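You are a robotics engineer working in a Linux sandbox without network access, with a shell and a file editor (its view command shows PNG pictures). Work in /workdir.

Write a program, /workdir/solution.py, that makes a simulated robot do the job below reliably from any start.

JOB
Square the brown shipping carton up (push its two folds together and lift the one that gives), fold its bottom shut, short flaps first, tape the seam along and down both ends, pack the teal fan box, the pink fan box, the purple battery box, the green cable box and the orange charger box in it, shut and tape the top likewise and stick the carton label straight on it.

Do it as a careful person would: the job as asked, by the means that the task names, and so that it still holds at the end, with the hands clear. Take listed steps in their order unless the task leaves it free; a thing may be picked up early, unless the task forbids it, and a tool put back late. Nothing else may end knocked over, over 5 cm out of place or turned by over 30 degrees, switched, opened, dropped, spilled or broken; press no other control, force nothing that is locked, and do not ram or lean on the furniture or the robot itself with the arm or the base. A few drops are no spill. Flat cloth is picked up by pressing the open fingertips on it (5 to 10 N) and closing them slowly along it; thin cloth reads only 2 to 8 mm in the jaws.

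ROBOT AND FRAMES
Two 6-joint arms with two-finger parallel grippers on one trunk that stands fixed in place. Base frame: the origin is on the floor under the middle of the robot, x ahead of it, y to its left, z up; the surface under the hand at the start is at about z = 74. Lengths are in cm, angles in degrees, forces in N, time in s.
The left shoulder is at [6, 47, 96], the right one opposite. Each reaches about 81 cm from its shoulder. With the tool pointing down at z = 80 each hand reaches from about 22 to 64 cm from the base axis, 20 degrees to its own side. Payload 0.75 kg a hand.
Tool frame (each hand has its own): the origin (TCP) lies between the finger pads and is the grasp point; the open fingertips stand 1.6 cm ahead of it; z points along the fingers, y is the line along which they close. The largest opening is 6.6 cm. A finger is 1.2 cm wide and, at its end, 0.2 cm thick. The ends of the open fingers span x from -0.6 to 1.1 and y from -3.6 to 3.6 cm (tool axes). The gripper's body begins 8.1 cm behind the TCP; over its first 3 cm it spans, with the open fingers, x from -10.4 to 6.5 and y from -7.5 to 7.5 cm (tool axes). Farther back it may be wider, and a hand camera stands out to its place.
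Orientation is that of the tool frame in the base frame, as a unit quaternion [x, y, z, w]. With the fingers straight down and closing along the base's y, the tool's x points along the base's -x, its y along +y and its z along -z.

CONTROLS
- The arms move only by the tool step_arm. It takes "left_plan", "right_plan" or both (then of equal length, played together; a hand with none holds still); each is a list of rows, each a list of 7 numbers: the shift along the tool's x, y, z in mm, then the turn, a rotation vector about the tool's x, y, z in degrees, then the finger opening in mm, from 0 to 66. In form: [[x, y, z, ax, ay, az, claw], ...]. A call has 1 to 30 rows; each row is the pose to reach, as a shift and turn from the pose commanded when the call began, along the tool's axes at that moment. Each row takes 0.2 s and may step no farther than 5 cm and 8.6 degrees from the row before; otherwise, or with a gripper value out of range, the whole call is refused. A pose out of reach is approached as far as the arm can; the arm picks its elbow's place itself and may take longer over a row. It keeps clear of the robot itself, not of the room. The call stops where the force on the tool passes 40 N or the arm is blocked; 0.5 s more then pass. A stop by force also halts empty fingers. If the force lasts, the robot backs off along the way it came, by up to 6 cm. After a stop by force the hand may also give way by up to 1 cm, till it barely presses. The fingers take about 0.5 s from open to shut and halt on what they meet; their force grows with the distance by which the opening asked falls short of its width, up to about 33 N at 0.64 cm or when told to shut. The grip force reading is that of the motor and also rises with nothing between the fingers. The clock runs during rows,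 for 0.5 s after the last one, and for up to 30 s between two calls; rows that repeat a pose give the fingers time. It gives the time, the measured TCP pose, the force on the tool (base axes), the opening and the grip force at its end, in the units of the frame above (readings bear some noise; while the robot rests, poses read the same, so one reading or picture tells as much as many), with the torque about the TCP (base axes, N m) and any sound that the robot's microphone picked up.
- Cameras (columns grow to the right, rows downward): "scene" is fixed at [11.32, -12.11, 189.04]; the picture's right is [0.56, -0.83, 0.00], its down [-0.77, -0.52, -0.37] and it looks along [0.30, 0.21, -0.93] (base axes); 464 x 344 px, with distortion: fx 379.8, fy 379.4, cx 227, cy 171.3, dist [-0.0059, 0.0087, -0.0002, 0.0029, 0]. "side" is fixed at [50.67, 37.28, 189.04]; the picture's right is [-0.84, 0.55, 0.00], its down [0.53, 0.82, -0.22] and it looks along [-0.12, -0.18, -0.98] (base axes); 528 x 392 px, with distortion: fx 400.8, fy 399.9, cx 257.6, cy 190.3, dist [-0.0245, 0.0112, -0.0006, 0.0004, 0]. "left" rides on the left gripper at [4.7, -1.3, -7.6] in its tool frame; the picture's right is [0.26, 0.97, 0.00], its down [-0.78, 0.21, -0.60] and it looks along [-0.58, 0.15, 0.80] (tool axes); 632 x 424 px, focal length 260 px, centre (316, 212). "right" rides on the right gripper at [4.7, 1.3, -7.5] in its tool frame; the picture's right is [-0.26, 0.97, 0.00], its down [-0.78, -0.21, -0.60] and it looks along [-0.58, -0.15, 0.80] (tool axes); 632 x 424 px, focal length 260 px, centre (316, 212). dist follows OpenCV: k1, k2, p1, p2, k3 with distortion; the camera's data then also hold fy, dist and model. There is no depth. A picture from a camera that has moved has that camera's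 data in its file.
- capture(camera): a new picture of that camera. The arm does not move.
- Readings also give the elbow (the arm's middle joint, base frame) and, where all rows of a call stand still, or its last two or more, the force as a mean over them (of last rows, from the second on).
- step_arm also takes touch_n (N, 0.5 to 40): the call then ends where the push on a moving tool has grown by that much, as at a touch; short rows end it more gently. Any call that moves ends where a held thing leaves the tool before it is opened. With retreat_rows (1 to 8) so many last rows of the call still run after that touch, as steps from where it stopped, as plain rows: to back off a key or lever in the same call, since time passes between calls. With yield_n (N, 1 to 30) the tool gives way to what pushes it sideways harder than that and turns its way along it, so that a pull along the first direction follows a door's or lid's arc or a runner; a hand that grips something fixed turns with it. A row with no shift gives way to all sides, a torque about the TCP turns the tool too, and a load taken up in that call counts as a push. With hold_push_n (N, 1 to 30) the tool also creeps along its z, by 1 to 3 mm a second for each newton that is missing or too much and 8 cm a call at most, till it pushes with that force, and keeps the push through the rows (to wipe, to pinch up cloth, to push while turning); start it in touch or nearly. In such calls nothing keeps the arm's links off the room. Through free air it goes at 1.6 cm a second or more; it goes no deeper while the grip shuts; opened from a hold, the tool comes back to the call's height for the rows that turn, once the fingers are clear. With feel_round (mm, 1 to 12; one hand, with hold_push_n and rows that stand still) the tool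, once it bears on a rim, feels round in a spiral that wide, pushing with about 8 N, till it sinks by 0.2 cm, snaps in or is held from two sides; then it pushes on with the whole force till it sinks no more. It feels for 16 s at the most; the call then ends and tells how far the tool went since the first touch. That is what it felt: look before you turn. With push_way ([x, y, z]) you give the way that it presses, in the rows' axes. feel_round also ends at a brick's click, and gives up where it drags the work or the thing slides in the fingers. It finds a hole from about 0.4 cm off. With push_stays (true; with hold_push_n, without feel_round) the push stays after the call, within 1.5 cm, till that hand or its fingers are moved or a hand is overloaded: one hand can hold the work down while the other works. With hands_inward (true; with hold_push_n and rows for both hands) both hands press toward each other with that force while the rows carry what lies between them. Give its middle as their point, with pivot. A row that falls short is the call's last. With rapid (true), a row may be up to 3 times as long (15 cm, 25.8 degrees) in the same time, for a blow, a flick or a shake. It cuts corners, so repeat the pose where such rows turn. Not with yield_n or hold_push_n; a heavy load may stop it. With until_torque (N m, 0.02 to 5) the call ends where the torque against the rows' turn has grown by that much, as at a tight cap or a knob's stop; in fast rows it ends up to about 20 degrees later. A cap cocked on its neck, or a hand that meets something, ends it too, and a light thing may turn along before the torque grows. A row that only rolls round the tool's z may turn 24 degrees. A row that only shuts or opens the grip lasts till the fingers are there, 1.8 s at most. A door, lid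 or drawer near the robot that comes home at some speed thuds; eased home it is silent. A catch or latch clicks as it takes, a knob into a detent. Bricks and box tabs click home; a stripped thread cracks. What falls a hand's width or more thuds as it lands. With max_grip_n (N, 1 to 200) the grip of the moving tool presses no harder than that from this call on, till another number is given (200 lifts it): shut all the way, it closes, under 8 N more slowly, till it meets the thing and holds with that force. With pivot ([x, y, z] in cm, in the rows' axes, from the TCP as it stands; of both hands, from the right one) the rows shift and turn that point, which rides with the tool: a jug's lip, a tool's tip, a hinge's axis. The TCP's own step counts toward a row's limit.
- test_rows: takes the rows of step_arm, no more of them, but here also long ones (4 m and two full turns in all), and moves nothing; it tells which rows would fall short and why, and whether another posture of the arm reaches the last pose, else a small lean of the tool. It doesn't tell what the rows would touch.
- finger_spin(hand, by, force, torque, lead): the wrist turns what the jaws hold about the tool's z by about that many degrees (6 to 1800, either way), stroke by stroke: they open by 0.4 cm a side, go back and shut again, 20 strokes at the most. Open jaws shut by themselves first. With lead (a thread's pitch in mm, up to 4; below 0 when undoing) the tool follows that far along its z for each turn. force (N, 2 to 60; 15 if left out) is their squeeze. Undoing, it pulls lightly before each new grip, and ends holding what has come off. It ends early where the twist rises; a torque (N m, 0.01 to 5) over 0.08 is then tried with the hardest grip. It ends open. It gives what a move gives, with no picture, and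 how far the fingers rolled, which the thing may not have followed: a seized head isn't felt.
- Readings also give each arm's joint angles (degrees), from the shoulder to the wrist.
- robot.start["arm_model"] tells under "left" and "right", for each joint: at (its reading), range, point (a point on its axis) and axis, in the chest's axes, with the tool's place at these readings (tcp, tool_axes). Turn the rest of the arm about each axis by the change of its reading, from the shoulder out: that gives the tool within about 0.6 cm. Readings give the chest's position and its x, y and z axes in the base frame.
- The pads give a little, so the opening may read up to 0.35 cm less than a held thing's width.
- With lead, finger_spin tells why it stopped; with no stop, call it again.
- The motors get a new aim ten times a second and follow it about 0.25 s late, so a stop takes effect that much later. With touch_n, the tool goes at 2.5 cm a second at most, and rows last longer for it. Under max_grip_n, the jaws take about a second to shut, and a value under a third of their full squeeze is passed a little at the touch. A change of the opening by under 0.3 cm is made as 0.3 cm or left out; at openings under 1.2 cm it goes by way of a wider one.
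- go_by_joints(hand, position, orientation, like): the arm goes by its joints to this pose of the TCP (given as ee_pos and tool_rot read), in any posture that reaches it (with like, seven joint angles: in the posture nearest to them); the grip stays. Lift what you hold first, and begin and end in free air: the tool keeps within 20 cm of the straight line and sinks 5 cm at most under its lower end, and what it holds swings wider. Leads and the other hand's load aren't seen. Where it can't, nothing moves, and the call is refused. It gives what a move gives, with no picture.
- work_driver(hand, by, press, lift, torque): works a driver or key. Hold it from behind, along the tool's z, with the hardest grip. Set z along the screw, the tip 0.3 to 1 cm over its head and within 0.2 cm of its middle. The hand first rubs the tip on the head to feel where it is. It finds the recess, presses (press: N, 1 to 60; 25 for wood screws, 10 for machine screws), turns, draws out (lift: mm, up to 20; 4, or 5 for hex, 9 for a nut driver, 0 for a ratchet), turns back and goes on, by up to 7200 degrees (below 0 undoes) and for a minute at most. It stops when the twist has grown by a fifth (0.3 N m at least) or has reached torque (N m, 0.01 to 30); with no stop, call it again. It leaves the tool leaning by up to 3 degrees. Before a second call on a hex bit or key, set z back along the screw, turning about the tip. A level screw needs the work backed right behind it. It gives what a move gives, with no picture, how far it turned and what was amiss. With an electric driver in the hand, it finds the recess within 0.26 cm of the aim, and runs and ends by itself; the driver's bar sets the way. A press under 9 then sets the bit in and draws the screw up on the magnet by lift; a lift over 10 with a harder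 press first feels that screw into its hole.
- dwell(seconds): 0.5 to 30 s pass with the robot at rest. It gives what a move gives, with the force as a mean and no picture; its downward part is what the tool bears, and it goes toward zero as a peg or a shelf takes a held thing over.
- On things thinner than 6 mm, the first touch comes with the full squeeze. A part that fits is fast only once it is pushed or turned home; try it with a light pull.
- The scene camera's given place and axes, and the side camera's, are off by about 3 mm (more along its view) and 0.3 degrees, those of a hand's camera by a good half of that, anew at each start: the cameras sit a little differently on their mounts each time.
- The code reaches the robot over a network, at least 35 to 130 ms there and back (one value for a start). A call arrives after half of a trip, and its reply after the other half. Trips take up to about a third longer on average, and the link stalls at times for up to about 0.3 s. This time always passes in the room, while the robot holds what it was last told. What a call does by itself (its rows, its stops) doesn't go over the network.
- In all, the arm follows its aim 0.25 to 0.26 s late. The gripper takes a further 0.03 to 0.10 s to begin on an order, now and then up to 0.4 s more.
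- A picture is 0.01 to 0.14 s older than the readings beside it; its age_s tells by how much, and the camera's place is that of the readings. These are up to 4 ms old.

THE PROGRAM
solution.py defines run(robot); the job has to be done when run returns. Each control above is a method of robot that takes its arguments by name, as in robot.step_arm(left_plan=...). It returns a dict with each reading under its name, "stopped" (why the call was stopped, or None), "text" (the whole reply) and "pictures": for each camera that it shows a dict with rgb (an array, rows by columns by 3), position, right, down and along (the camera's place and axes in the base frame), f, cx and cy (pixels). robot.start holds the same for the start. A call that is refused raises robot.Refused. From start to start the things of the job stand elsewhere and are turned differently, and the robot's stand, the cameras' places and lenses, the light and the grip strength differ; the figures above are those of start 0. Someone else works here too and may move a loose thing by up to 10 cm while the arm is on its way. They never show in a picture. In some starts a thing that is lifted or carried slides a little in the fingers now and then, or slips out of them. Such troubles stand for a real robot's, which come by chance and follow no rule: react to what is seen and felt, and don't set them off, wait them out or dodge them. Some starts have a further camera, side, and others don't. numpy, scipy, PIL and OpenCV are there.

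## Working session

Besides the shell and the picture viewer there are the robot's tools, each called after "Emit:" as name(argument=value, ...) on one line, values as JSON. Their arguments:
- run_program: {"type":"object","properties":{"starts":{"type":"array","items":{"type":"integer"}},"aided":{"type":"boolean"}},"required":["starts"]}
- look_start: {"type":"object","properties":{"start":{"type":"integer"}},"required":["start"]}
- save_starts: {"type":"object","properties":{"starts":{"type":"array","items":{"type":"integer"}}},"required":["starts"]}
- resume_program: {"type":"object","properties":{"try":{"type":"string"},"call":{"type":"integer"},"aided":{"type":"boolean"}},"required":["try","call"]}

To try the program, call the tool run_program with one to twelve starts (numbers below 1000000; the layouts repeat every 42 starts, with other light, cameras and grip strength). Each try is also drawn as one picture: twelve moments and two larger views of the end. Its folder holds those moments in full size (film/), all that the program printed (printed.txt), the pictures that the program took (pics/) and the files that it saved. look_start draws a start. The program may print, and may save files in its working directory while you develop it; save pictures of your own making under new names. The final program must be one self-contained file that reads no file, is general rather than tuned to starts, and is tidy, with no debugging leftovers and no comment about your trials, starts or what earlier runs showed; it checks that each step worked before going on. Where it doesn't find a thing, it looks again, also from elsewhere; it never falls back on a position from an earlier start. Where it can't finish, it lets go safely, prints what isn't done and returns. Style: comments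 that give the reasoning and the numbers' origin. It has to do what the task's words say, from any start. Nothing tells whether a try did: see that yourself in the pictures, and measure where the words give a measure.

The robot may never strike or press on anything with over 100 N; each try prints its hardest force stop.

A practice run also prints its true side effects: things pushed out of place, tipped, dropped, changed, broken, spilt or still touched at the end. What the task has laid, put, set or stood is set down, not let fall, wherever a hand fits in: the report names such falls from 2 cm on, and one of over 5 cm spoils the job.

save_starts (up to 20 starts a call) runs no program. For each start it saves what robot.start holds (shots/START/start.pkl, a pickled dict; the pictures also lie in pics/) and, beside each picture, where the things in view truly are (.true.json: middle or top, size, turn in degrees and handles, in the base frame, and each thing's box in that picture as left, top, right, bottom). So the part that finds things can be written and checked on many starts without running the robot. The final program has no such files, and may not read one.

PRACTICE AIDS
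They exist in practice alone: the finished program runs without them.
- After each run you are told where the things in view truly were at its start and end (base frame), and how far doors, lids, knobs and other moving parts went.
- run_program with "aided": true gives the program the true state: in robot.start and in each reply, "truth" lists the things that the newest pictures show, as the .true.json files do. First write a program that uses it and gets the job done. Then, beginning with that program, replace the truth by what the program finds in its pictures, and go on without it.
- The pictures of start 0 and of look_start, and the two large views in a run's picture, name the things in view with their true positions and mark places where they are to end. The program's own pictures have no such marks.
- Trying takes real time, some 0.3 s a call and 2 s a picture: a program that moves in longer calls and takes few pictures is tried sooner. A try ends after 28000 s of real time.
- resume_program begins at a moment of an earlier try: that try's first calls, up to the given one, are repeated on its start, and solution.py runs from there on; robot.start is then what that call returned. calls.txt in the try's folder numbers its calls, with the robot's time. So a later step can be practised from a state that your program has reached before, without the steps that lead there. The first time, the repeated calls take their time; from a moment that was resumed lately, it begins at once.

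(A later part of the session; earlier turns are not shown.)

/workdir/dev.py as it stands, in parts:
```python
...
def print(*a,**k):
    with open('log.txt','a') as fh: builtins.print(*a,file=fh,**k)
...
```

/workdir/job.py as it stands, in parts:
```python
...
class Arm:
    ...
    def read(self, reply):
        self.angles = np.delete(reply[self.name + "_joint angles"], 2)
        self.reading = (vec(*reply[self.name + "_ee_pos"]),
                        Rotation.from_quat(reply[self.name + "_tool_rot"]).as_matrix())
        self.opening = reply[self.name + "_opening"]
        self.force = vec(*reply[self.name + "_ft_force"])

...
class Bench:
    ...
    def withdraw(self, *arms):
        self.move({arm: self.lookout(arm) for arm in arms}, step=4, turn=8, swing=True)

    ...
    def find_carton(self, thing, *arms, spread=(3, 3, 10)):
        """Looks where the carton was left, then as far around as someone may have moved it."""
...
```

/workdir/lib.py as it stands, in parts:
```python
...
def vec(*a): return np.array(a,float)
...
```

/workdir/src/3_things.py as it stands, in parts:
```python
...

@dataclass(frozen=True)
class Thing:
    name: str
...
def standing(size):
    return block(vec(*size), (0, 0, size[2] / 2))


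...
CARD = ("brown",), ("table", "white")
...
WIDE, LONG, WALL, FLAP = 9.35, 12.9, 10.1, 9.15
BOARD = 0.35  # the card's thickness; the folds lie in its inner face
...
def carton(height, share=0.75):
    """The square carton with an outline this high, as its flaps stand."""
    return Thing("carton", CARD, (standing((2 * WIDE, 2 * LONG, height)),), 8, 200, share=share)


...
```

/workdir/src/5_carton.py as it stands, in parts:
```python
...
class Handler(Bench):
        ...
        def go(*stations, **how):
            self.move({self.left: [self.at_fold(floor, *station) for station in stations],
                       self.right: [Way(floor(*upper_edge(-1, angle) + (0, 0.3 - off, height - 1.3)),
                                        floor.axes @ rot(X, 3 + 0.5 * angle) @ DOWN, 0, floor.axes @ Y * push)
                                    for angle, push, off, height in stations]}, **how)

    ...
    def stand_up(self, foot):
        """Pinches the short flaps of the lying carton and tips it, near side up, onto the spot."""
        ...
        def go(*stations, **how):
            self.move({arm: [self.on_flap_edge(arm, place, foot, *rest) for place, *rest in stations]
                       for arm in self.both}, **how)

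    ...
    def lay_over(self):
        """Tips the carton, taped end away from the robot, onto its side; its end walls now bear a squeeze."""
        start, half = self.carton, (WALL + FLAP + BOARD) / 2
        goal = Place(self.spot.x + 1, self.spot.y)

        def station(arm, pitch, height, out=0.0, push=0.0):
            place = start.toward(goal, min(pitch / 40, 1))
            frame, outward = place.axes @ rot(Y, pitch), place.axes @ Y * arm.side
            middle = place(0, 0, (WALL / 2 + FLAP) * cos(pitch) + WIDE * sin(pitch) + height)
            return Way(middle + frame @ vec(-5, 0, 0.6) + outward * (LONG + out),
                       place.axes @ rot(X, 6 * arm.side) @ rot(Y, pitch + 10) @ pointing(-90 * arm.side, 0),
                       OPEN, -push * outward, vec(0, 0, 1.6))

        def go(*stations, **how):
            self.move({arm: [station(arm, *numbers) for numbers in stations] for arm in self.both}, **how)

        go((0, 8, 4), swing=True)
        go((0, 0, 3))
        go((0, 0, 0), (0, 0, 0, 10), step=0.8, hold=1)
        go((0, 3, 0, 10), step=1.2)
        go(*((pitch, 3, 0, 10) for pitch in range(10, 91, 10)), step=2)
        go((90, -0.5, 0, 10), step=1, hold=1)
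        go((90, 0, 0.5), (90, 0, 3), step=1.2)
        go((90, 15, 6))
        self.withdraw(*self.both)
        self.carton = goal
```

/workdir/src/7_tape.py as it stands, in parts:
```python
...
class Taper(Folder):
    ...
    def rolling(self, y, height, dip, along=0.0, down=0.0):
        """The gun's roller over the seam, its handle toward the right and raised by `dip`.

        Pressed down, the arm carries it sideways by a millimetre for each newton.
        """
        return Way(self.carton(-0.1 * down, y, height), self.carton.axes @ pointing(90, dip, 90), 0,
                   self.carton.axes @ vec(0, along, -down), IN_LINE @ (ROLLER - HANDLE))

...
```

```bash
cd /workdir; cat src/6_flaps.py src/7_tape.py src/9_run.py; cat dev.py go.sh out.sh build.sh
```

```text
# ---------------------------------------------------------------------------------------------
# Folding the flaps
# ---------------------------------------------------------------------------------------------

def on_flap(hinge, inward, angle, radius, off):
    """The point `off` outside a flap that is folded in by `angle` from upright."""
    return hinge + radius * (sin(angle) * inward + cos(angle) * Z) + off * (sin(angle) * Z - cos(angle) * inward)


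class Folder(Handler):
    """`rim` is the height of the long flaps' folds; those of the short ones lie a card's thickness lower."""

    def tip(self, point, azimuth, dip, roll=0, claw=0.0, down=0.0):
        """A hand in the carton's frame. Of an open one the finger farther from the robot is placed."""
        return Way(self.carton(*point), self.carton.axes @ pointing(azimuth, dip, roll), claw, -down * Z,
                   vec(0, -np.sign(azimuth) * claw / 2, TIP[2]))

    def crease_short_flaps(self, rim):
        """Folds both in at once, so that the pushes cancel, and holds them past level to set."""
        def station(arm, angle, radius=6.5, off=0.5):
            point = on_flap(vec(0, arm.side * (LONG - BOARD), rim - BOARD), -arm.side * Y, angle, radius, off)
            return self.tip(point, -90 * arm.side, 56)

        self.move({arm: station(arm, 0, 13, 3.5) for arm in self.both}, swing=True)
        self.move({arm: [station(arm, 0, 7, 3.5), *(station(arm, a) for a in np.linspace(0, 106, 10))]
                   for arm in self.both}, step=1.5, touching=True)
        self.arms.wait(4)
        self.move({arm: [station(arm, 90, 6, 1), station(arm, 90, 4.5, 6)] for arm in self.both}, step=2)

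    def fold_long_flaps(self, rim):
        """Ends with the left fingertips on both long flaps, astride the seam.

        The short flaps spring up by 30 degrees or more and would jam the long ones. So each hand holds
        one down, and the right hand's free finger starts the near long flap over them. The carton is
        so light that a flap only folds while one of the hands presses it onto the table.
        """
        left, right = self.both

        def on_short(height, down=0.0):
            return self.tip((4, LONG - 4.5, rim + height), -90, 30, down=down)

        def astride(x, height, roll, claw=OPEN, deep=3.6, down=0.0):
            return self.tip((x, deep + BOARD - LONG, rim + height), 90, 30, roll, claw, down)

        def on_long(side, angle, y, radius, dip, roll=0, claw=OPEN, force=3.0):
            """The outer fingertip on the far (side 1) or near long flap, pushing square to it."""
            hinge = vec(side * (WIDE - BOARD), y, rim)
            way = self.tip(on_flap(hinge, -side * X, angle, radius, 0.4), -90 * side, dip, roll, claw)
            return replace(way, at=vec(0, claw / 2, TIP[2]),
                           push=self.carton.axes @ on_flap(0 * Z, -side * X, angle, 0, -force))

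        self.move({left: on_short(9), right: astride(-4.5, 10, 0, OPEN, -3)}, swing=True)
        self.move({left: [on_short(7), on_short(5)], right: [astride(-4.5, 7, 0, deep=-3), astride(-4.5, 4.5, 0, deep=2)]})
        # Behind their tips the fingers bear on the end walls' rims.
        self.move({left: [on_short(-0.8), on_short(-1.1, 14)],
                   right: [astride(-4.5, -0.8, 0), astride(-4.5, -1.1, 0, down=12)]}, step=1.2, hold=1)
        # The inner finger rolls on the rim like a wheel, so that it does not drag the carton.
        self.move({right: [astride(x, height, roll, claw, down=12) for x, height, roll, claw in (
            (-4.1, -0.8, 30, OPEN), (-3.6, -0.5, 60, OPEN), (-3.1, -0.3, 85, OPEN), (-3, -0.3, 85, 5.6),
            (-3, -0.3, 85, 4.6))]}, step=0.8, turn=6)
        # Under 45 degrees the short flaps would wedge it, so the outer finger stays on it all the way down.
        self.move({right: [on_long(-1, angle, -6.7, 6.6, 30, roll, claw) for angle, roll, claw in (
            (57, 75, 4.4), (59, 55, 4.8), (61, 45, 5.3), (63, 35, 5.8), (75, 15, 5.8), (85, 0, 5.8))]}, step=0.8, turn=6)
        self.move({right: [*(on_long(-1, 90, -6.7, 6.4, 40, -10, claw, 5) for claw in (5.8, 4.4, 3, 1.5, 0)),
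                           on_long(-1, 90, -6.7, 6.4, 45, 0, 0, 12)]}, step=0.8, turn=6)
        self.move({left: [on_short(2), self.tip((4, 17, rim + 8), -90, 48), on_long(1, -20, 17, 7.5, 48, force=0),
                          on_long(1, -20, 7, 7.5, 48, force=0)]}, step=2)
        self.move({left: [*(on_long(1, angle, 7, np.interp(angle, (50, 90), (7.2, 6)), 48) for angle in range(-5, 86, 15)),
                          on_long(1, 90, 7, 5.8, 48, force=12)]}, step=1.2)
        free = right.way.shifted(2 * Z, push=0 * Z)
        self.move({right: [free, free.backed(9)]}, step=2)


# ---------------------------------------------------------------------------------------------
# Taping
# ---------------------------------------------------------------------------------------------

# In the gun's frame: where the handle is gripped, the roller's middle, and the centre of its 4.5 N.
HANDLE, ROLLER, GUN_CENTRE = vec(-8.5, -1.8, 2.9), vec(14.1, -5.0, 2.9), vec(2.5, 0.2, 2.9)
ROLLER_RADIUS, NOSE = 1.1, 23.5
IN_LINE = np.column_stack([Z, Y, -X])  # the gun's axes in the tool's, with the handle along the fingers


class Taper(Folder):

    def on_handle(self, raised=0.0, dip=90.0, claw=0.0):
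        """The hand on the gun's handle, which is raised by so many degrees about the nose."""
        return Way(self.gun(*HANDLE + NOSE * vec(1 - cos(raised), 0, sin(raised))),
                   self.gun.axes @ pointing(0, dip), claw, at=TCP)

    def hanging(self, height):
        return self.on_handle().shifted(self.gun.axes @ vec(-2, 0, NOSE + height))

    def take_gun(self):
        """Takes the gun so that it points along the fingers; held crosswise it would twist out of them.

        With its nose left on the table, it turns between the pads as the handle is raised.
        """
        right = self.right

        def hover(gun):
            self.gun = gun
            return self.on_handle(claw=5.6).shifted(11 * Z)

        for _ in range(3):
            self.approach(right, GUN, self.gun, hover, self.seek_gun)
            self.move({right: self.on_handle(claw=5.6)}, step=1.5)
            self.arms.grip(0, right)
            if 1.9 < right.opening < 2.5:
                self.move({right: [*(self.on_handle(a) for a in range(5, 51, 5)), self.on_handle(50, 50)]}, step=2, turn=5)
                right.load = 4.5, IN_LINE @ (GUN_CENTRE - HANDLE)
                self.move({right: [self.on_handle(50, 50).toward(self.hanging(4), 0.5).shifted(1.5 * Z), self.hanging(4)]},
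                          step=1.5, turn=4)
                return
            self.arms.grip(5.6, right)
            self.move({right: hover(self.gun)})
        raise Trouble("the tape gun's handle cannot be gripped")

    def put_gun(self):
        right = self.right
        self.move({right: self.hanging(5)}, swing=True)
        self.move({right: self.on_handle(50, 50).shifted(2 * Z)}, step=1.5, turn=4, touching=True)
        right.load = None
        self.move({right: [self.on_handle(50, 50), *(self.on_handle(a) for a in range(50, -1, -5)),
                           self.on_handle().shifted(-0.3 * Z)]}, step=2, turn=5, hold=1, touching=True)
        self.arms.grip(5.6, right)
        self.move({right: self.on_handle(claw=5.6).shifted(12 * Z)})

    def rolling(self, y, height, dip, along=0.0, down=0.0):
        """The gun's roller over the seam, its handle toward the right and raised by `dip`.

        Pressed down, the arm carries it sideways by a millimetre for each newton.
        """
        return Way(self.carton(-0.1 * down, y, height), self.carton.axes @ pointing(90, dip, 90), 0,
                   self.carton.axes @ vec(0, along, -down), IN_LINE @ (ROLLER - HANDLE))

    def lay_strip(self, top, start):
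        """Rolls tape from `start` along the seam, over its right end and down the wall, and cuts it.

        The gun rocks in the jaws: on the top its roller trails by 2.5 cm, on the wall it hangs 2.7 cm low.
        """
        right, high, out = self.right, top + ROLLER_RADIUS, -LONG - ROLLER_RADIUS
        self.move({right: self.rolling(-20, max(high + 4, 18), 50)}, swing=True)
        self.move({right: self.rolling(start, high + 3, 45)})
        self.arms.settle(right)
        self.move({right: [self.rolling(start, high + 0.5, 45), self.rolling(start - 2, high - 0.8, 45, 0, 8)]}, step=0.8, hold=1)
        self.move({right: self.rolling(-5, high - 0.8, 45, -3, 8)}, step=1)
        self.move({right: self.rolling(out - 0.5, high - 0.8, 36, -3, 8)}, step=1)
        self.move({right: self.rolling(out - 2, high + 0.4, 31, -3, 1)}, step=0.6)
        self.move({right: [self.rolling(out - 1.5, top, 30, 0, 1), self.rolling(out + 0.4, top - 0.2, 30, 6, 2)]}, step=0.8)
        self.move({right: self.rolling(out + 0.4, top - 5.5, 30, 6, 3)}, step=1)
        self.move({right: [self.rolling(out - 0.6, top - 5.8, 48, 4, 3), self.rolling(out - 2.2, top - 6, 65, 3, 2)]}, step=1.5, turn=4)
        self.move({right: [self.rolling(out - 4, top - 6, 65, 0, 1), self.rolling(out - 9, top - 6, 65)]}, step=1.5)
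        self.move({right: self.rolling(out - 9, max(top - 6, 12), 70)})

    def turn_round(self, top):
        """Turns the carton by 180 degrees in three strokes, between open fingertips on opposite walls."""
        def on_wall(arm, place, wall, out, height=0.0, push=0.0, turn=0):
            azimuth = place.yaw + wall + (0 if arm is self.left else 180)
            normal = rot(Z, azimuth) @ X
            return Way(place(0, 0, top - 3 + height) + normal * ((LONG if wall % 180 else WIDE) + out),
                       pointing(azimuth + 180 + turn, 58), OPEN, -push * normal)

        def go(*stations, **how):
            self.move({arm: [on_wall(arm, place, wall, *rest) for place, *rest in stations] for arm in self.both}, **how)

        for wall, yaw in ((90, 45), (0, 135), (-90, 180)):
            start, goal = self.carton, replace(self.spot, yaw=yaw)
            go((start, 2, 7), swing=True)
            go((start, 3, 4.5), (start, 2.5))
            go(*((start.toward(goal, share), 0, 0, 7) for share in np.linspace(0, 1, 10)), step=1.3)
            go((goal, 1.5), (goal, 2, 4), (goal, 2, 7))
            self.carton = replace(goal, yaw=wrap(yaw, 360) if yaw < 180 else 0)
            self.withdraw(*self.both)
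            self.find_carton(carton(top), *self.both)

    def tape_right_end(self, top, start):
        """With the left hand holding the flaps down; it lets go afterwards."""
        self.take_gun()
        self.lay_strip(top, start)
        self.put_gun()
        free = self.left.way.shifted(3 * Z, push=0 * Z)
        self.move({self.left: [free, free.backed(6)]})
        self.withdraw(*self.both)
        self.find_carton(carton(top), *self.both)

    def first_strip(self, top):
        self.withdraw(self.right)
        self.find_carton(carton(top), self.right)
        self.tape_right_end(top, 3)

    def second_strip(self, top):
        astride = self.tip((OPEN / 2, LONG - 1.6, top), -90, 38, claw=OPEN)
        self.move({self.left: astride.shifted(4 * Z)}, swing=True)
        self.move({self.left: [astride, replace(astride, push=-12 * Z)]}, step=1.2)
        self.tape_right_end(top, 8)


class Job(Taper):

    def shut_bottom(self):
        self.crease_short_flaps(19.05)
        self.fold_long_flaps(19.05)

    def inspect(self, top):
        for arm in self.both:
            self.move({arm: looking(self.carton(0, 10 * arm.side, top - 2), pointing(-90 * arm.side, 40), 24)}, swing=True)
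            self.eyes.hand(arm)
            self.withdraw(arm)

    def steps(self):
        return [("finding the things", self.survey),
                ("squaring the carton", self.square),
                ("standing it bottom up", self.stand_on_head),
                ("folding the bottom shut", self.shut_bottom),
                ("taping", lambda: self.first_strip(19.4)),
                ("turning", lambda: self.turn_round(19.4)),
                ("taping", lambda: (self.second_strip(19.4), self.inspect(19.4))),
                ("laying over", self.lay_over)]
"""development harness: logging, checkpoints, peeks"""
import sys,pickle,glob,os,time,traceback,inspect
sys.path.insert(0,'/workdir')
import job
from job import *
from PIL import Image,ImageDraw
np.set_printoptions(precision=1,suppress=True,linewidth=200)
import builtins
def print(*a,**k):
    with open('log.txt','a') as fh: builtins.print(*a,file=fh,**k)
job.print=print
class Proxy:
    def __init__(s,robot,n=0): s._r=robot; s.n=n; s.start=robot.start; s.last=robot.start; s.truth=robot.start.get('truth',[]); s.Refused=robot.Refused; s.clock=0; s.pics=[]
    def __getattr__(s,k):
        if k.startswith('_'): raise AttributeError(k)
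        f=getattr(s._r,k)
        def call(**kw):
            r=f(**kw); s.n+=1; s.truth=r.get('truth',s.truth); s.clock=r.get('clock',s.clock)
            if k!='capture':
                s.last=r
                odd={a:str(b)[:70] for a,b in r.items() if any(w in a for w in('reach','stopped in','heard','left the','slid'))}
                if odd: print('   !',s.n,odd)
            return r
        return call
    def __getstate__(s): return {'n':s.n}
def f(v,n=1): return ' '.join(f'{x:.{n}f}' for x in v)
def state(truth,names=()):
    out=[]
    for t in truth:
        n=t['name'].replace('brown shipping carton','').strip()
        if 'now' in t:
            if abs(t['now'])>0.5: out.append(''.join(w[0] for w in n.split())+f"{t['now']:.0f}")
        elif n=='': out.append(f"C[{f(t['centre'])}]{t['yaw']:.0f}/{t['tilt']}")
        elif 'gun' in n and 'gun' in names and 'handles' in t:
            c=np.array(t['centre']); d=c-np.array(t['handles'][0]); h=rot(Z,t['yaw'])@X
            phi=-np.degrees(np.arctan2(d[2],d@h))+10.95; cs,sn=cos(phi),sin(phi)
            out.append(f"gun[{f(c)}]{t['yaw']:.0f}/{t.get('tilt')} roller[{f(c+14.1*(h*cs-Z*sn)-5*(h*sn+Z*cs))}]{phi:.0f}")
        elif any(w in n for w in names): out.append(f"{n.split()[0]}[{f(t.get('centre',t.get('top')))}]{t['yaw']:.0f}/{t.get('tilt')}")
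    return ' '.join(sorted(out))
def harness(first=0,last=99,ckpt=None,peek=(),log=(),cams=None,names=(),custom=None,size=30,every=lambda w:True):
    def run(robot):
        P=Proxy(robot)
        if ckpt:
            J=pickle.load(open(glob.glob(f'/workdir/runs/{ckpt}*/ck{first}.pkl')[0],'rb')); P.n=J.arms.robot.n
            J.arms.robot=J.eyes.robot=P
        else: J=Job(P)
        cur=[first]; shots=[]; move=Arms.move; grip=Arms.grip
        def note(arms,where):
            if cur[0] not in log and cur[0] not in peek or not every(where): return
            if cur[0] in peek:
                for c in cams or J.eyes.fixed:
                    v=View(P.capture(camera=c)['pictures'][c],1)
                    if c in J.eyes.fixed and J.carton:
                        px,d=v.project(J.carton(0,0,12)[None]); r=size*v.focal[0]/d[0]; u,w=px[0]
                        im=Image.fromarray(v.rgb).crop((u-r,w-r*.8,u+r,w+r*.8)).resize((300,240),Image.BICUBIC)
                    else: im=Image.fromarray(v.rgb).resize((300,240))
                    ImageDraw.Draw(im).text((2,2),f'{P.n} {where}',fill=(255,255,0)); shots.append(im)
            print(f'#{P.n} {where}',*[f"{a.name[0].upper()} {'p['+f(a.here(a.way.at).point)+'] ' if a.load else ''}e[{f(a.here(a.way.at).point-a.way.point)}] F[{f(a.force,0)}] o{a.opening:.1f}" for a in arms],'|',state(P.truth,names))
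        def caller():
            fr=inspect.stack()[2]; return f'{fr.function}:{fr.lineno}'
        def moved(self,paths,*a,**k):
            w=caller()
            try: move(self,paths,*a,**k)
            finally:
                if not w.startswith(('withdraw','settle')): note(list(paths),w)
        def gripped(self,claw,*arms,**k): w=caller(); grip(self,claw,*arms,**k); note(arms,w)
        Arms.move=moved; Arms.grip=gripped; J.move=J.arms.move
        hand,room=Eyes.hand,Eyes.room; views=[]
        def keep(v): views.append((cur[0],P.n,{k:x for k,x in vars(v).items() if k not in('masks','sums')},P.truth))
        def hand2(self,arm): v=hand(self,arm); keep(v); return v
        def room2(self): V=room(self); [keep(v) for v in V]; return V
        Eyes.hand,Eyes.room=hand2,room2
        try:
            if custom: custom(J,P)
            for i,(name,step) in enumerate(J.steps()):
                if i<first or i>last or custom: continue
                cur[0]=i; t=time.process_time(); step()
                c=J.carton; print(f'== {i} {name}: call {P.n} t={P.clock:.0f} cpu={time.process_time()-t:.0f} carton {c.x:.1f} {c.y:.1f} {c.yaw:.0f} |',state(P.truth,names))
                mv=J.move; J.move=None; pickle.dump(J,open(f'ck{i+1}.pkl','wb')); J.move=mv
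        except Exception as e:
            print('FAILED in',cur[0],'call',P.n,repr(e),[f'{t.name}:{t.lineno}' for t in traceback.extract_tb(e.__traceback__)[1:] if t.name not in('moved','gripped')])
        finally:
            Arms.move,Arms.grip,Eyes.hand,Eyes.room=move,grip,hand,room
            pickle.dump(views,open('views.pkl','wb'))
            for k in range(0,len(shots),24):
                S=shots[k:k+24]; W=Image.new('RGB',(300*min(6,len(S)),240*-(-len(S)//6)))
                for j,im in enumerate(S): W.paste(im,(j%6*300,j//6*240))
                W.save(f'peek{k//24}.png')
    return run
def load_views(run):
    out=[]
    for step,n,d,T in pickle.load(open(glob.glob(f'/workdir/runs/{run}*/views.pkl')[0],'rb')):
        v=View.__new__(View); v.__dict__.update(d,masks={},sums={},step=step,n=n,truth=T); out.append(v)
    return out
#!/bin/bash
# go.sh "harness args"
cd /workdir; ./build.sh && printf "import sys\nsys.path.insert(0,'/workdir')\nfrom dev import *\nrun=harness($1)\n" > solution.py
#!/bin/bash
cd /workdir; n=${1:-$(ls runs | tail -1 | cut -d_ -f1)}
for d in runs/${n}*; do echo "--- $d"; cut -c1-${W:-200} $d/log.txt | grep -E "${G:-.}" | tail -${N:-60}; done
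#!/bin/bash
cd /workdir; cat src/[0-9]_*.py > job.py; python3 -c "import job"
```

```bash
cd /workdir; ls runs/083_start13 | head -30; ls; cat runs/083_start13/log.txt | tail -5; python3 - <<'E'
import json,glob
t=json.load(open(glob.glob('shots/13/pics/000_scene.true.json')[0]))
for x in (t if isinstance(t,list) else t.get('things',t)): print(x)
E
```

```text
calls.txt
ck5.pkl
ck6.pkl
ck7.pkl
ck8.pkl
film
film.png
log.txt
peek0.png
pics
printed.txt
solution.py
views.pkl
__pycache__
build.sh
crop.sh
dev.py
dry.py
exp.py
go.sh
hand.py
job.py
last.sh
lib.py
lib0.py
out.sh
pics
runs
shots
solution.py
src
start0
tmp
#230 go:1061 L e[0.3 0.3 -0.0] F[-3 12 2] o6.6 R e[0.2 -0.0 -0.0] F[-3 -13 2] o6.5 | C[31.3 3.6 77.7]90/11 bbf90 bw92 lbf90 lw88 rbf90 rw88
#233 go:1061 L e[0.5 0.2 0.6] F[-2 9 6] o6.6 R e[0.6 0.1 0.8] F[-4 -14 10] o6.6 | C[31.6 3.8 75.1]91/11 bbf90 bw92 lbf90 lw88 rbf90 rw88
#236 go:1061 L e[0.2 0.1 -0.1] F[3 0 -3] o6.6 R e[0.1 0.2 -0.2] F[2 1 -4] o6.6 | C[31.4 3.7 74.2]90/0 bbf90 bw92 lbf90 lw88 rbf90 rw88
#239 go:1061 L e[-0.3 0.1 -0.1] F[1 -0 -1] o6.6 R e[-0.0 -0.1 -0.1] F[-0 1 -3] o6.6 | C[31.4 3.7 74.2]90/0 bbf90 bw92 lbf90 lw88 rbf90 rw88
== 7 laying over: call 240 t=374 cpu=0 carton 35.0 4.0 0 | C[31.4 3.7 74.2]90/0 bw92 lbf90 lw88 rbf90 rw88
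{'name': 'brown shipping carton', 'centre': [31.7, 21.4, 74.2], 'size': [25.0, 10.1, 0.4], 'yaw': -85.0, 'tilt': 0, 'foot_top_z': [74.0, 74.3]}
{'name': 'teal fan box', 'centre': [54.3, 35.9, 77.3], 'size': [18.4, 5.9, 6.6], 'yaw': 176.0, 'tilt': 0, 'foot_top_z': [74.0, 80.6], 'box': [267, 128, 327, 161]}
{'name': 'brown shipping carton inside', 'top': [27.3, 21.0, 83.3], 'size': [23.8, 16.8], 'yaw': -85.0}
{'name': 'pink fan box', 'centre': [52.5, 50.7, 77.3], 'size': [18.4, 5.9, 6.6], 'yaw': -108.0, 'tilt': 0, 'foot_top_z': [74.0, 80.6], 'box': [280, 113, 320, 134]}
{'name': 'purple battery box', 'centre': [24.6, 47.3, 75.2], 'size': [7.2, 4.0, 2.4], 'yaw': 79.0, 'tilt': 0, 'foot_top_z': [74.0, 76.4], 'box': [217, 121, 235, 134]}
{'name': 'green cable box', 'centre': [35.6, 38.8, 75.2], 'size': [7.2, 4.0, 2.4], 'yaw': -166.0, 'tilt': 0, 'foot_top_z': [74.0, 76.4], 'box': [235, 133, 256, 145]}
{'name': 'orange charger box', 'centre': [32.9, 48.0, 75.7], 'size': [7.0, 4.2, 3.4], 'yaw': -128.0, 'tilt': 0, 'foot_top_z': [74.0, 77.4], 'box': [237, 121, 258, 134]}
{'name': 'carton label', 'centre': [59.6, -34.6, 81.5], 'size': [7.6, 11.4, 0.0], 'yaw': -96.0, 'tilt': 0, 'foot_top_z': [81.4, 81.6], 'box': [194, 253, 275, 303]}
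{'name': 'brown shipping carton back wall', 'centre': [33.1, 3.4, 75.2], 'moves': 'turns', 'axis': [-1.0, -0.08, 0.0], 'pivot': [34.1, -9.0, 75.0], 'now': 178.0, 'shut_open': [90.0, 0.0], 'box': [160, 161, 227, 207]}
{'name': 'brown shipping carton back bottom flap', 'centre': [23.5, 2.7, 75.2], 'handles': [[20.1, -1.7, 75.2]], 'moves': 'turns', 'axis': [0.08, -1.0, 0.0], 'pivot': [28.1, 3.0, 75.2], 'now': 0.0, 'shut_open': [90.0, 0.0], 'box': [129, 157, 195, 199]}
{'name': 'brown shipping carton right wall', 'centre': [33.4, -0.1, 74.5], 'moves': 'turns', 'axis': [-1.0, -0.08, 0.0], 'pivot': [32.7, 8.9, 74.3], 'now': 2.0, 'shut_open': [90.0, 0.0], 'box': [161, 201, 196, 207]}
{'name': 'brown shipping carton right bottom flap', 'centre': [24.2, -0.8, 74.5], 'handles': [[20.3, 1.8, 74.4]], 'moves': 'turns', 'axis': [-0.08, 1.0, -0.03], 'pivot': [28.8, -0.4, 74.5], 'now': -0.0, 'shut_open': [90.0, 0.0], 'box': [131, 195, 160, 201]}
{'name': 'brown shipping carton back top flap', 'centre': [42.7, 4.2, 75.2], 'handles': [[46.5, 4.5, 75.2]], 'moves': 'turns', 'axis': [-0.08, 1.0, 0.0], 'pivot': [38.2, 3.8, 75.2], 'now': 0.0, 'shut_open': [90.0, 0.0], 'box': [197, 166, 254, 212]}
{'name': 'brown shipping carton right top flap', 'centre': [42.6, 0.7, 74.5], 'handles': [[46.3, 1.0, 74.5]], 'moves': 'turns', 'axis': [0.08, -1.0, 0.03], 'pivot': [38.1, 0.3, 74.5], 'now': -0.0, 'shut_open': [90.0, 0.0], 'box': [196, 183, 248, 213]}
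{'name': 'brown shipping carton front bottom flap', 'centre': [22.1, 20.6, 74.2], 'handles': [[18.1, 24.4, 74.2]], 'moves': 'turns', 'axis': [-0.08, 1.0, 0.0], 'pivot': [26.7, 21.0, 74.2], 'now': 0.0, 'shut_open': [90.0, 0.0]}
{'name': 'brown shipping carton left wall', 'centre': [31.4, 24.9, 74.9], 'moves': 'turns', 'axis': [-1.0, -0.08, 0.0], 'pivot': [32.1, 15.9, 75.0], 'now': 2.0, 'shut_open': [90.0, 0.0], 'box': [197, 142, 240, 165]}
```

View /workdir/start0/pics/000_scene.png

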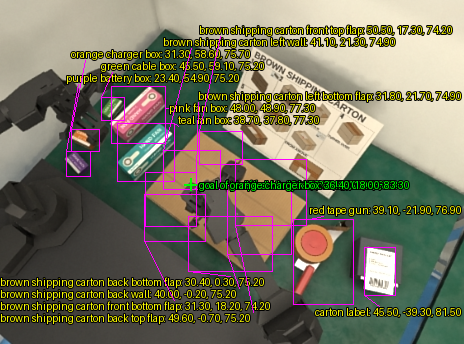

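```bash
cd /workdir; python3 - <<'E'
import re
def sub(fn,a,b):
    s=open(fn).read(); assert s.count(a)==1,(fn,a,s.count(a)); open(fn,'w').write(s.replace(a,b))
sub('src/5_carton.py','vec(-5, 0, 0.6)','vec(-5, 0, -1)')
sub('src/5_carton.py','''        self.withdraw(*self.both)
        self.carton = goal
''' if False else '''        go((90, 15, 6))
        self.withdraw(*self.both)
        self.carton = goal
''','''        go((90, 15, 6))
        self.withdraw(*self.both)
        self.carton, self.angle = goal, 90
        self.find_carton(LYING_CARTON, *self.both, spread=(5, 3, 10))

    def stand_upright(self):
        self.stand_up(WALL / 2 + BOARD)
        self.find_carton(OPEN_CARTON, *self.both)
''')
sub('src/3_things.py','''@dataclass(frozen=True)
class Block:''','''OPEN_CARTON = carton(BOARD + WALL + FLAP, 0.5)
# Lying open toward the robot, with its frame under the middle of its walls.
LYING_CARTON = Thing("carton", CARD, (standing((BOARD + WALL + FLAP, 2 * LONG, 2 * WIDE)) - X * (FLAP - BOARD) / 2,),
                     8, 200, 360)


@dataclass(frozen=True)
class Block:''')
sub('src/7_tape.py','vec(14.1, -5.0, 2.9)','vec(14.1, -5.0, 3.4)')
sub('src/7_tape.py','self.rolling(out - 0.5, high - 0.8, 36, -3, 8)','self.rolling(out - 0.5, high - 0.8, 36, -1, 8)')
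sub('src/7_tape.py','self.rolling(out - 2, high + 0.4, 31, -3, 1)','self.rolling(out - 2, high + 0.4, 31, -2, 1)')
sub('src/9_run.py','''("laying over", self.lay_over)]''','''("laying over", self.lay_over),
                ("standing it upright", self.stand_upright)]''')
E
./go.sh "7,8,ckpt='083',peek=(8,),log=(7,8),cams=('scene',)"; cat hand.py; cat dry.py | head -50
```

```text
from lib import *
def box(x,y,z,n=4): return np.array([[a,b,c] for a in np.linspace(*x,n) for b in np.linspace(*y,n) for c in np.linspace(*z,n)])
def parts(h,op=0):
    f=[]
    for s in (1,-1):
        for z,x0,x1,t in ((1.8,-0.5,0.9,0.2),(0,-0.9,1.3,0.8),(-2,-1.5,1.8,1.6),(-4,-2.1,2.3,2.4),(-6,-2.5,2.9,2.5),(-8,-1.8,1.8,2.5)):
            f+=[[x,s*(op/2+y),z] for x in (x0,x1) for y in (0,t)]
    cy=1.3*SIDE[h]
    return {'finger':np.array(f),'rail':box((-1.8,1.8),(-7.5,7.5),(-10.6,-8.1),6),'cam':box((4.2,6.5),(cy-1,cy+1),(-9.6,-7.4)),
      'big':box((-10.4,-5.5),(-2.6,2.6),(-13.5,-9.5)),'motor':box((-2.3,2.3),(-2.5,2.5),(-20,-10.6))}
"""kinematic dry run: python dry.py RUN [entry]  - follows the rows perfectly, tells what is out of reach"""
import sys,pickle,runpy,io,contextlib,os,glob
from lib import *
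class Dry:
    class Refused(Exception): pass
    def __init__(s,last,truth=()):
        s.st=dict(last); s.st['truth']=list(truth); s.start=s.st; s.n=0; s.t=0
        s.P={h:(np.array(last[h+'_ee_pos']),Rot.from_quat(last[h+'_tool_rot']).as_matrix()) for h in SIDE}
        s.q={h:np.delete(last[h+'_joint angles'],2) for h in SIDE}
    def out(s):
        d={k:v for k,v in s.st.items() if k in KNOWN}; d['stopped']=None
        for h in SIDE:
            d[h+'_ee_pos']=list(s.P[h][0]); d[h+'_tool_rot']=list(Rot.from_matrix(s.P[h][1]).as_quat()); d[h+'_joint angles']=list(np.insert(s.q[h],2,0)); d[h+'_ft_force']=[0,0,0]
        s.n+=1; return d
    def step_arm(s,**k):
        for h in SIDE:
            if h+'_plan' not in k: continue
            p0,R0=s.P[h]; bad=[]; prev=(p0,R0)
            for i,r in enumerate(k[h+'_plan']):
                P=(p0+R0@np.array(r[:3])/10,R0@Rot.from_rotvec(np.radians(r[3:6])).as_matrix())
                if not rows_ok(prev,P,5,8.6): bad.append(f'{i}:step')
                prev=P; q=nearest_ik(h,*P,s.q[h])
                if q is None: bad.append(f'{i}:reach')
                else:
                    if margin(q)<1: bad.append(f'{i}:lim{q.round()}')
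                    elif np.abs(q-s.q[h]).max()>30: bad.append(f'{i}:jump{q.round()}')
                    s.q[h]=q
                s.P[h]=P
            if bad: print('call',s.n+1,h,bad[:2],len(bad),s.P[h][0],file=sys.stderr)
        s.t+=0.5+0.2*len(k.get('left_plan',k.get('right_plan')))
        return s.out()
    def dwell(s,seconds): return s.out()
    def capture(s,camera):
        s.n+=1; return {'pictures':{camera:{'rgb':np.zeros((2,2,3),np.uint8)}},'truth':s.st['truth']}
if __name__=='__main__':
    d=glob.glob(f'runs/{sys.argv[1]}*')[0]; L=[]
    with open(d+'/log.pkl','rb') as f:
        try:
            while True: L.append(pickle.load(f))
        except EOFError: pass
    last=L[-1]['last'] if len(sys.argv)<3 else [l for l in L if l['n']<=int(sys.argv[2])][-1]['last']
    truth=[]
    for f in sorted(glob.glob(d+'/*_*.pkl'),key=os.path.getmtime): truth=pickle.load(open(f,'rb'))['truth']+truth
    os.makedirs('tmp/dry',exist_ok=True); os.chdir('tmp/dry')
    r=Dry(last,truth)
    with contextlib.redirect_stdout(io.StringIO()): runpy.run_path('../../solution.py')['run'](r)
    print('dry ok',r.n,'calls',round(r.t),'s; last call of',d,open('../../'+d+'/calls.txt').read().split('\n')[-2])
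```

Emit:
resume_program(try="083_start13", call=215, aided=true)

```text
start 13: the program ran to its end; ended at 365 s after 14 calls; force stops 0; side effects: none; picture: runs/084_start13/film.png
truly, at the start (base frame, cm): brown shipping carton middle [31.7, 21.4, 74.2], turned -85.0 degrees; teal fan box middle [54.3, 35.9, 77.3], turned 176.0 degrees; brown shipping carton inside top [27.3, 21.0, 83.3], turned -85.0 degrees; pink fan box middle [52.5, 50.7, 77.3], turned -108.0 degrees; purple battery box middle [24.6, 47.3, 75.2], turned 79.0 degrees; green cable box middle [35.6, 38.8, 75.2], turned -166.0 degrees; orange charger box middle [32.9, 48.0, 75.7], turned -128.0 degrees; carton label middle [59.6, -34.6, 81.5], turned -96.0 degrees; brown shipping carton back wall middle [33.1, 3.4, 75.2], turned to 178.0 degrees (shut 90.0, open 0.0); brown shipping carton back bottom flap middle [23.5, 2.7, 75.2], turned to 0.0 degrees (shut 90.0, open 0.0); brown shipping carton right wall middle [33.4, -0.1, 74.5], turned to 2.0 degrees (shut 90.0, open 0.0); brown shipping carton right bottom flap middle [24.2, -0.8, 74.5], turned to -0.0 degrees (shut 90.0, open 0.0); brown shipping carton back top flap middle [42.7, 4.2, 75.2], turned to 0.0 degrees (shut 90.0, open 0.0); brown shipping carton right top flap middle [42.6, 0.7, 74.5], turned to -0.0 degrees (shut 90.0, open 0.0); brown shipping carton front bottom flap middle [22.1, 20.6, 74.2], turned to 0.0 degrees (shut 90.0, open 0.0); brown shipping carton left wall middle [31.4, 24.9, 74.9], turned to 2.0 degrees (shut 90.0, open 0.0)
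truly, at the end (base frame, cm): brown shipping carton middle [30.9, -6.4, 88.1], turned -29.0 degrees; teal fan box middle [54.6, 35.8, 77.3], turned 177.0 degrees; pink fan box middle [52.5, 50.7, 77.3], turned -108.0 degrees; purple battery box middle [24.6, 47.3, 75.2], turned 79.0 degrees; green cable box middle [35.6, 38.8, 75.2], turned -166.0 degrees; orange charger box middle [32.9, 48.0, 75.7], turned -128.0 degrees; carton label middle [59.6, -34.6, 81.5], turned -96.0 degrees; brown shipping carton front bottom flap middle [32.7, -3.2, 96.0], turned to 53.2 degrees (shut 90.0, open 0.0); brown shipping carton back bottom flap middle [38.5, 6.3, 96.0], turned to 52.0 degrees (shut 90.0, open 0.0); brown shipping carton right bottom flap middle [42.8, -2.2, 92.9], turned to 88.9 degrees (shut 90.0, open 0.0); brown shipping carton left bottom flap middle [28.4, 5.3, 92.9], turned to 88.9 degrees (shut 90.0, open 0.0); brown shipping carton back wall middle [40.3, 9.4, 88.1], turned to 91.9 degrees (shut 90.0, open 0.0); brown shipping carton left wall middle [24.5, 7.7, 88.1], turned to 88.1 degrees (shut 90.0, open 0.0); brown shipping carton right wall middle [46.7, -4.6, 88.1], turned to 88.1 degrees (shut 90.0, open 0.0); brown shipping carton front top flap middle [30.9, -6.3, 78.5], turned to 1.0 degrees (shut 90.0, open 0.0); red tape gun middle [38.3, -29.5, 76.9], turned 11.0 degrees
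truly, parts that move: brown shipping carton back wall turns from 90 (shut) to 0 (open) degrees: 178 at the start, 88 to 178 on the way, 91.9 at the end; brown shipping carton back bottom flap turns from 90 (shut) to 0 (open) degrees: 0 at the start, 0 to 90.3 on the way, 52 at the end; brown shipping carton right wall turns from 90 (shut) to 0 (open) degrees: 2 at the start, 2 to 92 on the way, 88.1 at the end; brown shipping carton right bottom flap turns from 90 (shut) to 0 (open) degrees: -0 at the start, -0 to 90 on the way, 88.9 at the end; brown shipping carton back top flap turns from 90 (shut) to 0 (open) degrees: 0 at the start, 0 to 2 on the way, 0.1 at the end; brown shipping carton right top flap turns from 90 (shut) to 0 (open) degrees: -0 at the start, -0 to 3.9 on the way, 1.3 at the end; brown shipping carton front bottom flap turns from 90 (shut) to 0 (open) degrees: 0 at the start, 0 to 90.3 on the way, 53.2 at the end; brown shipping carton left wall turns from 90 (shut) to 0 (open) degrees: 2 at the start, 2 to 92 on the way, 88.1 at the end
```

```bash
cd /workdir; ./out.sh 084; echo; grep == runs/083_start13/log.txt; head -5 runs/083_start13/calls.txt; tail -3 runs/083_start13/calls.txt; cat runs/083_start13/solution.py; tail -22 runs/084_start13/calls.txt | cut -c1-150; cat runs/084_start13/printed.txt
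```

```text
--- runs/084_start13
#216 go:1067 L e[7.4 6.1 6.4] F[2 0 2] o6.6 R e[-3.6 -5.9 1.8] F[4 1 -1] o6.6 | C[30.9 -6.4 88.1]-29/90 bbf52 bw92 fbf53 ftf1 lbf89 rbf89 rw88
#217 go:1067 L e[8.0 6.2 5.2] F[-4 1 1] o6.6 R e[-4.0 -9.2 3.1] F[0 -1 2] o6.6 | C[30.9 -6.4 88.1]-29/90 bbf52 bw92 fbf53 ftf1 lbf89 rbf89
#218 go:1067 L e[6.6 5.3 3.9] F[4 -1 -2] o6.6 R e[-2.4 -8.8 1.8] F[-2 -1 2] o6.6 | C[30.9 -6.4 88.1]-29/90 bbf52 bw92 fbf53 ftf1 lbf89 rbf89
#219 go:1067 L e[5.9 5.2 3.4] F[3 -1 -2] o6.6 R e[-2.0 -8.1 0.8] F[1 -0 -4] o6.6 | C[30.9 -6.4 88.1]-29/90 bbf52 bw92 fbf53 ftf1 lbf89 rbf89
#220 go:1067 L e[5.5 4.7 3.9] F[-4 1 1] o6.6 R e[-1.3 -8.4 0.9] F[0 1 2] o6.6 | C[30.9 -6.4 88.1]-29/90 bbf52 bw92 fbf53 ftf1 lbf89 rbf89 rw88
#221 go:1067 L e[5.9 4.9 3.9] F[-4 1 1] o6.6 R e[-2.4 -9.4 1.2] F[-0 0 3] o6.6 | C[30.9 -6.4 88.1]-29/90 bbf52 bw92 fbf53 ftf1 lbf89 rbf89
#222 go:1067 L e[6.9 5.8 4.1] F[-0 -1 -4] o6.6 R e[-3.6 -9.9 2.8] F[2 2 -3] o6.6 | C[30.9 -6.4 88.1]-29/90 bbf52 bw92 fbf53 ftf1 rbf89 rw88
#223 go:1067 L e[5.4 4.2 3.2] F[0 -1 -2] o6.6 R e[0.3 -6.4 1.4] F[1 1 -3] o6.6 | C[30.9 -6.4 88.1]-29/90 bbf52 bw92 fbf53 ftf1 lbf89 rbf89 rw88
== 7 laying over: call 228 t=364 cpu=1 carton 38.1 5.1 58 | C[30.9 -6.4 88.1]-29/90 bbf52 bw92 fbf53 ftf1 lbf89 lw88 rbf89 rw88
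#229 go:1032 L e[3.0 3.1 1.9] F[0 1 -1] o6.6 R e[-1.8 -20.9 -4.4] F[-3 -3 -4] o6.6 | C[30.9 -6.4 88.1]-29/90 bbf52 bw92 fbf53 ftf1 lbf89 lw88 rbf89 rw88
FAILED in 8 call 229 Trouble('the left hand does not reach [18. -3. 98.]') ['stand_upright:1082', 'stand_up:1035', 'go:1032', 'move:274', 'joints:212']

== 4 taping: call 148 t=246 cpu=1 carton 34.2 4.5 6 | C[25.0 3.9 88.1]-83/90 bbf90 fbf90 lbf90 lw88 rbf90 rw88
== 5 turning: call 175 t=281 cpu=1 carton 37.5 4.0 2 | C[46.6 4.4 88.1]93/90 bbf90 bw92 fbf90 lbf90 lw88 rbf90 rw88
== 6 taping: call 215 t=351 cpu=1 carton 37.5 3.9 2 | C[46.6 4.4 88.1]93/90 bbf90 bw92 fbf90 lbf90 lw88 rbf90 rw88
== 7 laying over: call 240 t=374 cpu=0 carton 35.0 4.0 0 | C[31.4 3.7 74.2]90/0 bw92 lbf90 lw88 rbf90 rw88
1 1.4 s go_by_joints
2 2.2 s go_by_joints
3 6.5 s step_arm
4 6.6 s capture
5 6.6 s capture
238 370.4 s capture
239 370.5 s capture
240 374.1 s step_arm
import sys
sys.path.insert(0,'/workdir')
from dev import *
run=harness(4,7,ckpt='081',peek=(7,),log=(4,6),names=('gun',),every=lambda w:'strip' in w or 'go' in w)
208 335.9 s capture
209 335.9 s capture
210 337.7 s step_arm
211 337.7 s capture
212 339.3 s step_arm
213 341.0 s step_arm
214 341.1 s capture
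215 342.6 s step_arm
216 346.8 s step_arm
217 348.0 s step_arm
218 350.2 s step_arm
219 351.3 s step_arm
220 355.5 s step_arm
221 357.1 s step_arm
222 358.9 s step_arm
223 360.6 s step_arm
224 364.1 s step_arm
225 364.2 s capture
226 364.2 s capture
227 364.3 s capture
228 364.3 s capture
229 364.7 s capture
```

View /workdir/runs/084_start13/film.png

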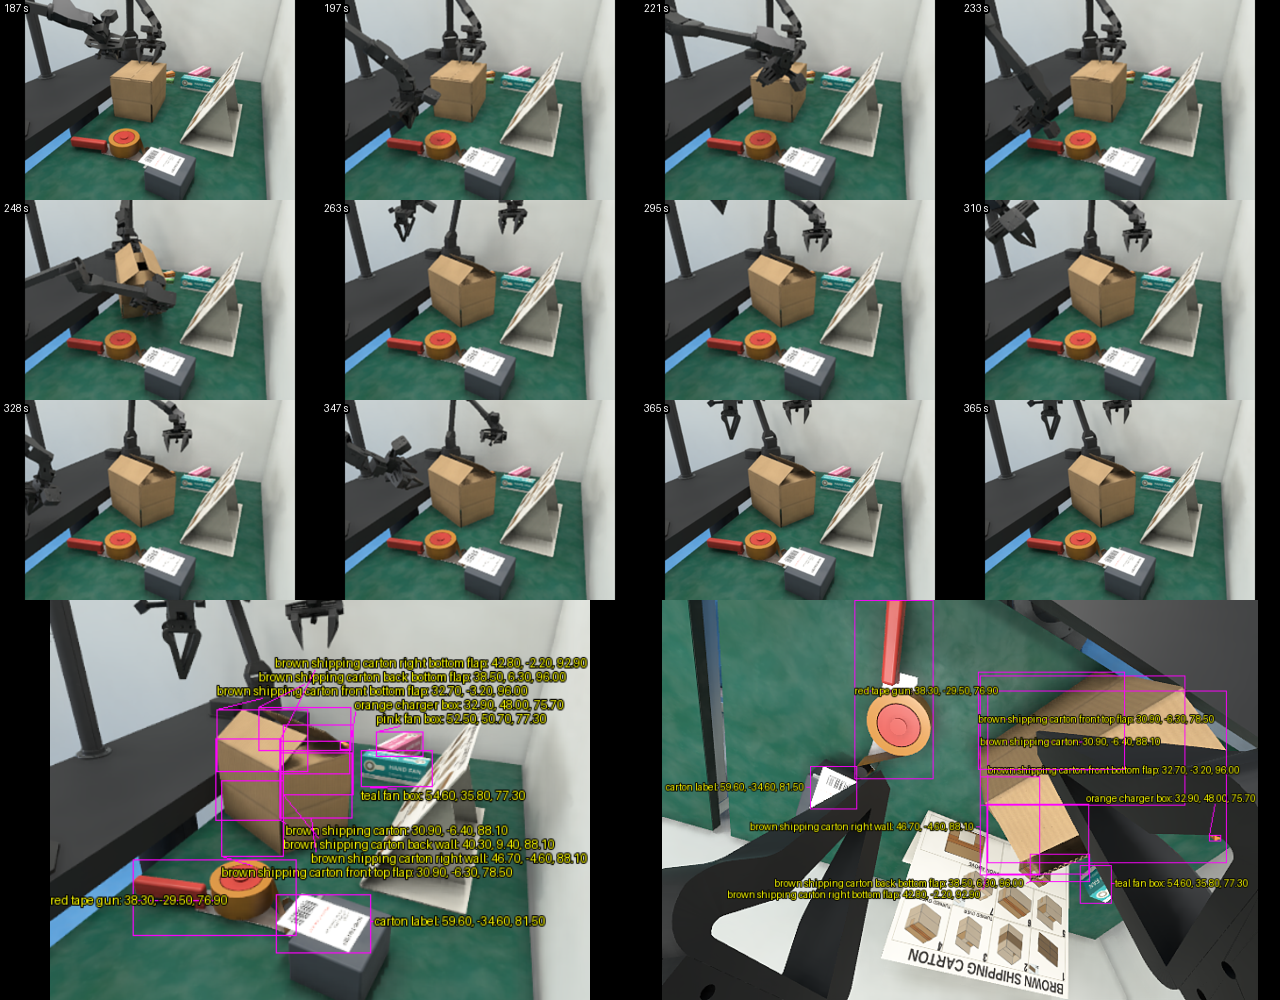

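```bash
cd /workdir; paste <(sed -n 105,150p runs/083_start13/calls.txt) <(sed -n 105,150p runs/084_start13/calls.txt); head -12 runs/083_start13/log.txt | cut -c1-200; cat runs/081_start13/solution.py | tail -1; grep == runs/081_start13/log.txt; tail -3 runs/081_start13/calls.txt
```

```text
105 180.6 s capture	105 180.6 s capture
106 180.7 s capture	106 180.7 s capture
107 184.6 s step_arm	107 184.6 s step_arm
108 184.7 s capture	108 184.7 s capture
109 184.7 s capture	109 184.7 s capture
110 186.9 s step_arm	110 186.9 s step_arm
111 187.0 s capture	111 187.0 s capture
112 187.0 s capture	112 187.0 s capture
113 188.6 s step_arm	113 188.6 s step_arm
114 188.7 s capture	114 188.7 s capture
115 188.7 s capture	115 188.7 s capture
116 188.8 s capture	116 188.8 s capture
117 191.5 s step_arm	117 191.5 s step_arm
118 191.5 s capture	118 191.5 s capture
119 193.7 s step_arm	119 193.7 s step_arm
120 194.7 s step_arm	120 194.7 s step_arm
121 200.9 s step_arm	121 197.3 s step_arm
122 203.6 s step_arm	122 200.1 s step_arm
123 206.0 s step_arm	123 202.5 s step_arm
124 208.2 s step_arm	124 204.8 s step_arm
125 208.9 s step_arm	125 205.6 s step_arm
126 209.8 s step_arm	126 206.3 s step_arm
127 210.5 s step_arm	127 207.1 s step_arm
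128 212.9 s step_arm	128 209.5 s step_arm
129 214.7 s step_arm	129 211.2 s step_arm
130 217.2 s step_arm	130 213.8 s step_arm
131 218.6 s step_arm	131 215.2 s step_arm
132 220.2 s step_arm	132 216.7 s step_arm
133 221.9 s step_arm	133 218.5 s step_arm
134 224.6 s step_arm	134 221.1 s step_arm
135 226.3 s step_arm	135 222.9 s step_arm
136 227.1 s step_arm	136 223.7 s step_arm
137 228.7 s step_arm	137 225.2 s step_arm
138 231.2 s step_arm	138 227.8 s step_arm
139 237.8 s step_arm	139 233.0 s step_arm
140 238.6 s step_arm	140 233.8 s step_arm
141 239.5 s step_arm	141 234.9 s step_arm
142 241.1 s step_arm	142 236.5 s step_arm
143 242.7 s step_arm	143 238.0 s step_arm
144 245.6 s step_arm	144 241.0 s step_arm
145 245.7 s capture	145 241.1 s capture
146 245.7 s capture	146 241.1 s capture
147 245.8 s capture	147 241.2 s capture
148 245.8 s capture	148 241.2 s capture
149 247.8 s step_arm	149 243.1 s step_arm
150 248.9 s step_arm	150 244.3 s step_arm
approach tape gun Place(x=np.float64(39.009174110021746), y=np.float64(-28.484836025364334), yaw=np.float64(10.920523117639647)) Place(x=np.float64(38.904547163430934), y=np.float64(-28.54609910609251
#123 lay_strip:1217 R p[36.2 -15.6 98.4] e[-0.0 -0.2 -0.1] F[-4 -1 -7] o2.2 | C[25.0 3.8 88.1]-83/90 bbf90 btf2 bw92 fbf90 gun[37.3 -19.8 111.6]95/89 roller[36.8 -14.6 97.6]50 lbf90 lw88 rbf90
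#124 lay_strip:1218 R p[33.2 7.6 97.6] e[-0.6 0.1 0.1] F[-4 -4 -7] o2.2 | C[25.0 3.8 88.1]-83/90 bbf90 btf2 bw92 fbf90 gun[34.4 2.1 110.3]96/90 roller[33.7 8.5 96.8]45 lbf90 lw88 rbf90
   ! 128 {'heard': 'rip'}
#128 lay_strip:1220 R p[33.8 5.1 94.0] e[0.5 -0.3 0.3] F[3 3 6] o2.2 | C[25.0 3.8 88.1]-83/90 bbf90 btf2 bw92 fbf90 gun[34.7 0.1 107.5]93/88 roller[34.3 7.7 94.6]40 lbf90 lw88 rbf90
   ! 129 {'heard': 'rip'}
#129 lay_strip:1221 R p[34.9 -1.5 93.8] e[1.0 -0.9 0.1] F[2 4 4] o2.3 | C[25.0 3.8 88.1]-83/90 bbf90 btf2 bw92 fbf90 gun[35.6 -6.2 107.4]92/87 roller[35.3 1.5 94.6]40 lbf90 lw88 rbf90
   ! 130 {'heard': 'rip, rip'}
#130 lay_strip:1222 R p[35.6 -12.4 92.1] e[0.8 -2.4 -1.6] F[0 -1 -4] o2.2 | C[25.1 3.8 88.1]-83/90 bbf90 btf2 bw92 fbf90 gun[36.8 -19.2 103.6]92/87 roller[36.6 -12.5 90.2]44 lbf90 lw88 rbf90
#131 lay_strip:1223 R p[36.5 -12.6 94.3] e[0.8 -1.2 -0.6] F[0 1 -3] o2.2 | C[25.1 3.8 88.1]-83/90 bbf90 btf2 bw92 fbf90 gun[37.9 -20.7 104.8]92/88 roller[37.6 -12.3 92.4]36 lbf90 lw88 rbf90
   ! 132 {'heard': 'rip'}
#132 lay_strip:1224 R p[35.5 -9.0 93.5] e[0.2 0.0 0.3] F[5 -7 -2] o2.3 | C[25.1 3.8 88.1]-83/90 bbf90 btf2 bw92 fbf90 gun[37.1 -17.8 103.2]94/89 roller[36.5 -9.6 90.7]37 lbf90 lw88 rbf90
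run=harness(3,3,ckpt='076',peek=(3,),every=lambda w:'long' in w)
== 3 folding the bottom shut: call 112 t=187 cpu=0 carton 34.0 4.0 0 | C[24.9 3.8 88.1]-83/90 bbf90 bw92 fbf90 lbf90 lw88 rbf90 rw88
110 186.9 s step_arm
111 187.0 s capture
112 187.0 s capture
```

```bash
cd /workdir; cat > solution.py <<'E'
def run(robot):
    print(robot.start['text'][:1500])
    print({k:v for k,v in robot.start.items() if k not in('text','pictures','truth','arm_model')})
    print([t for t in robot.start.get('truth',[]) if 'gun' in t['name']])
E
```

```text
(no output)
```

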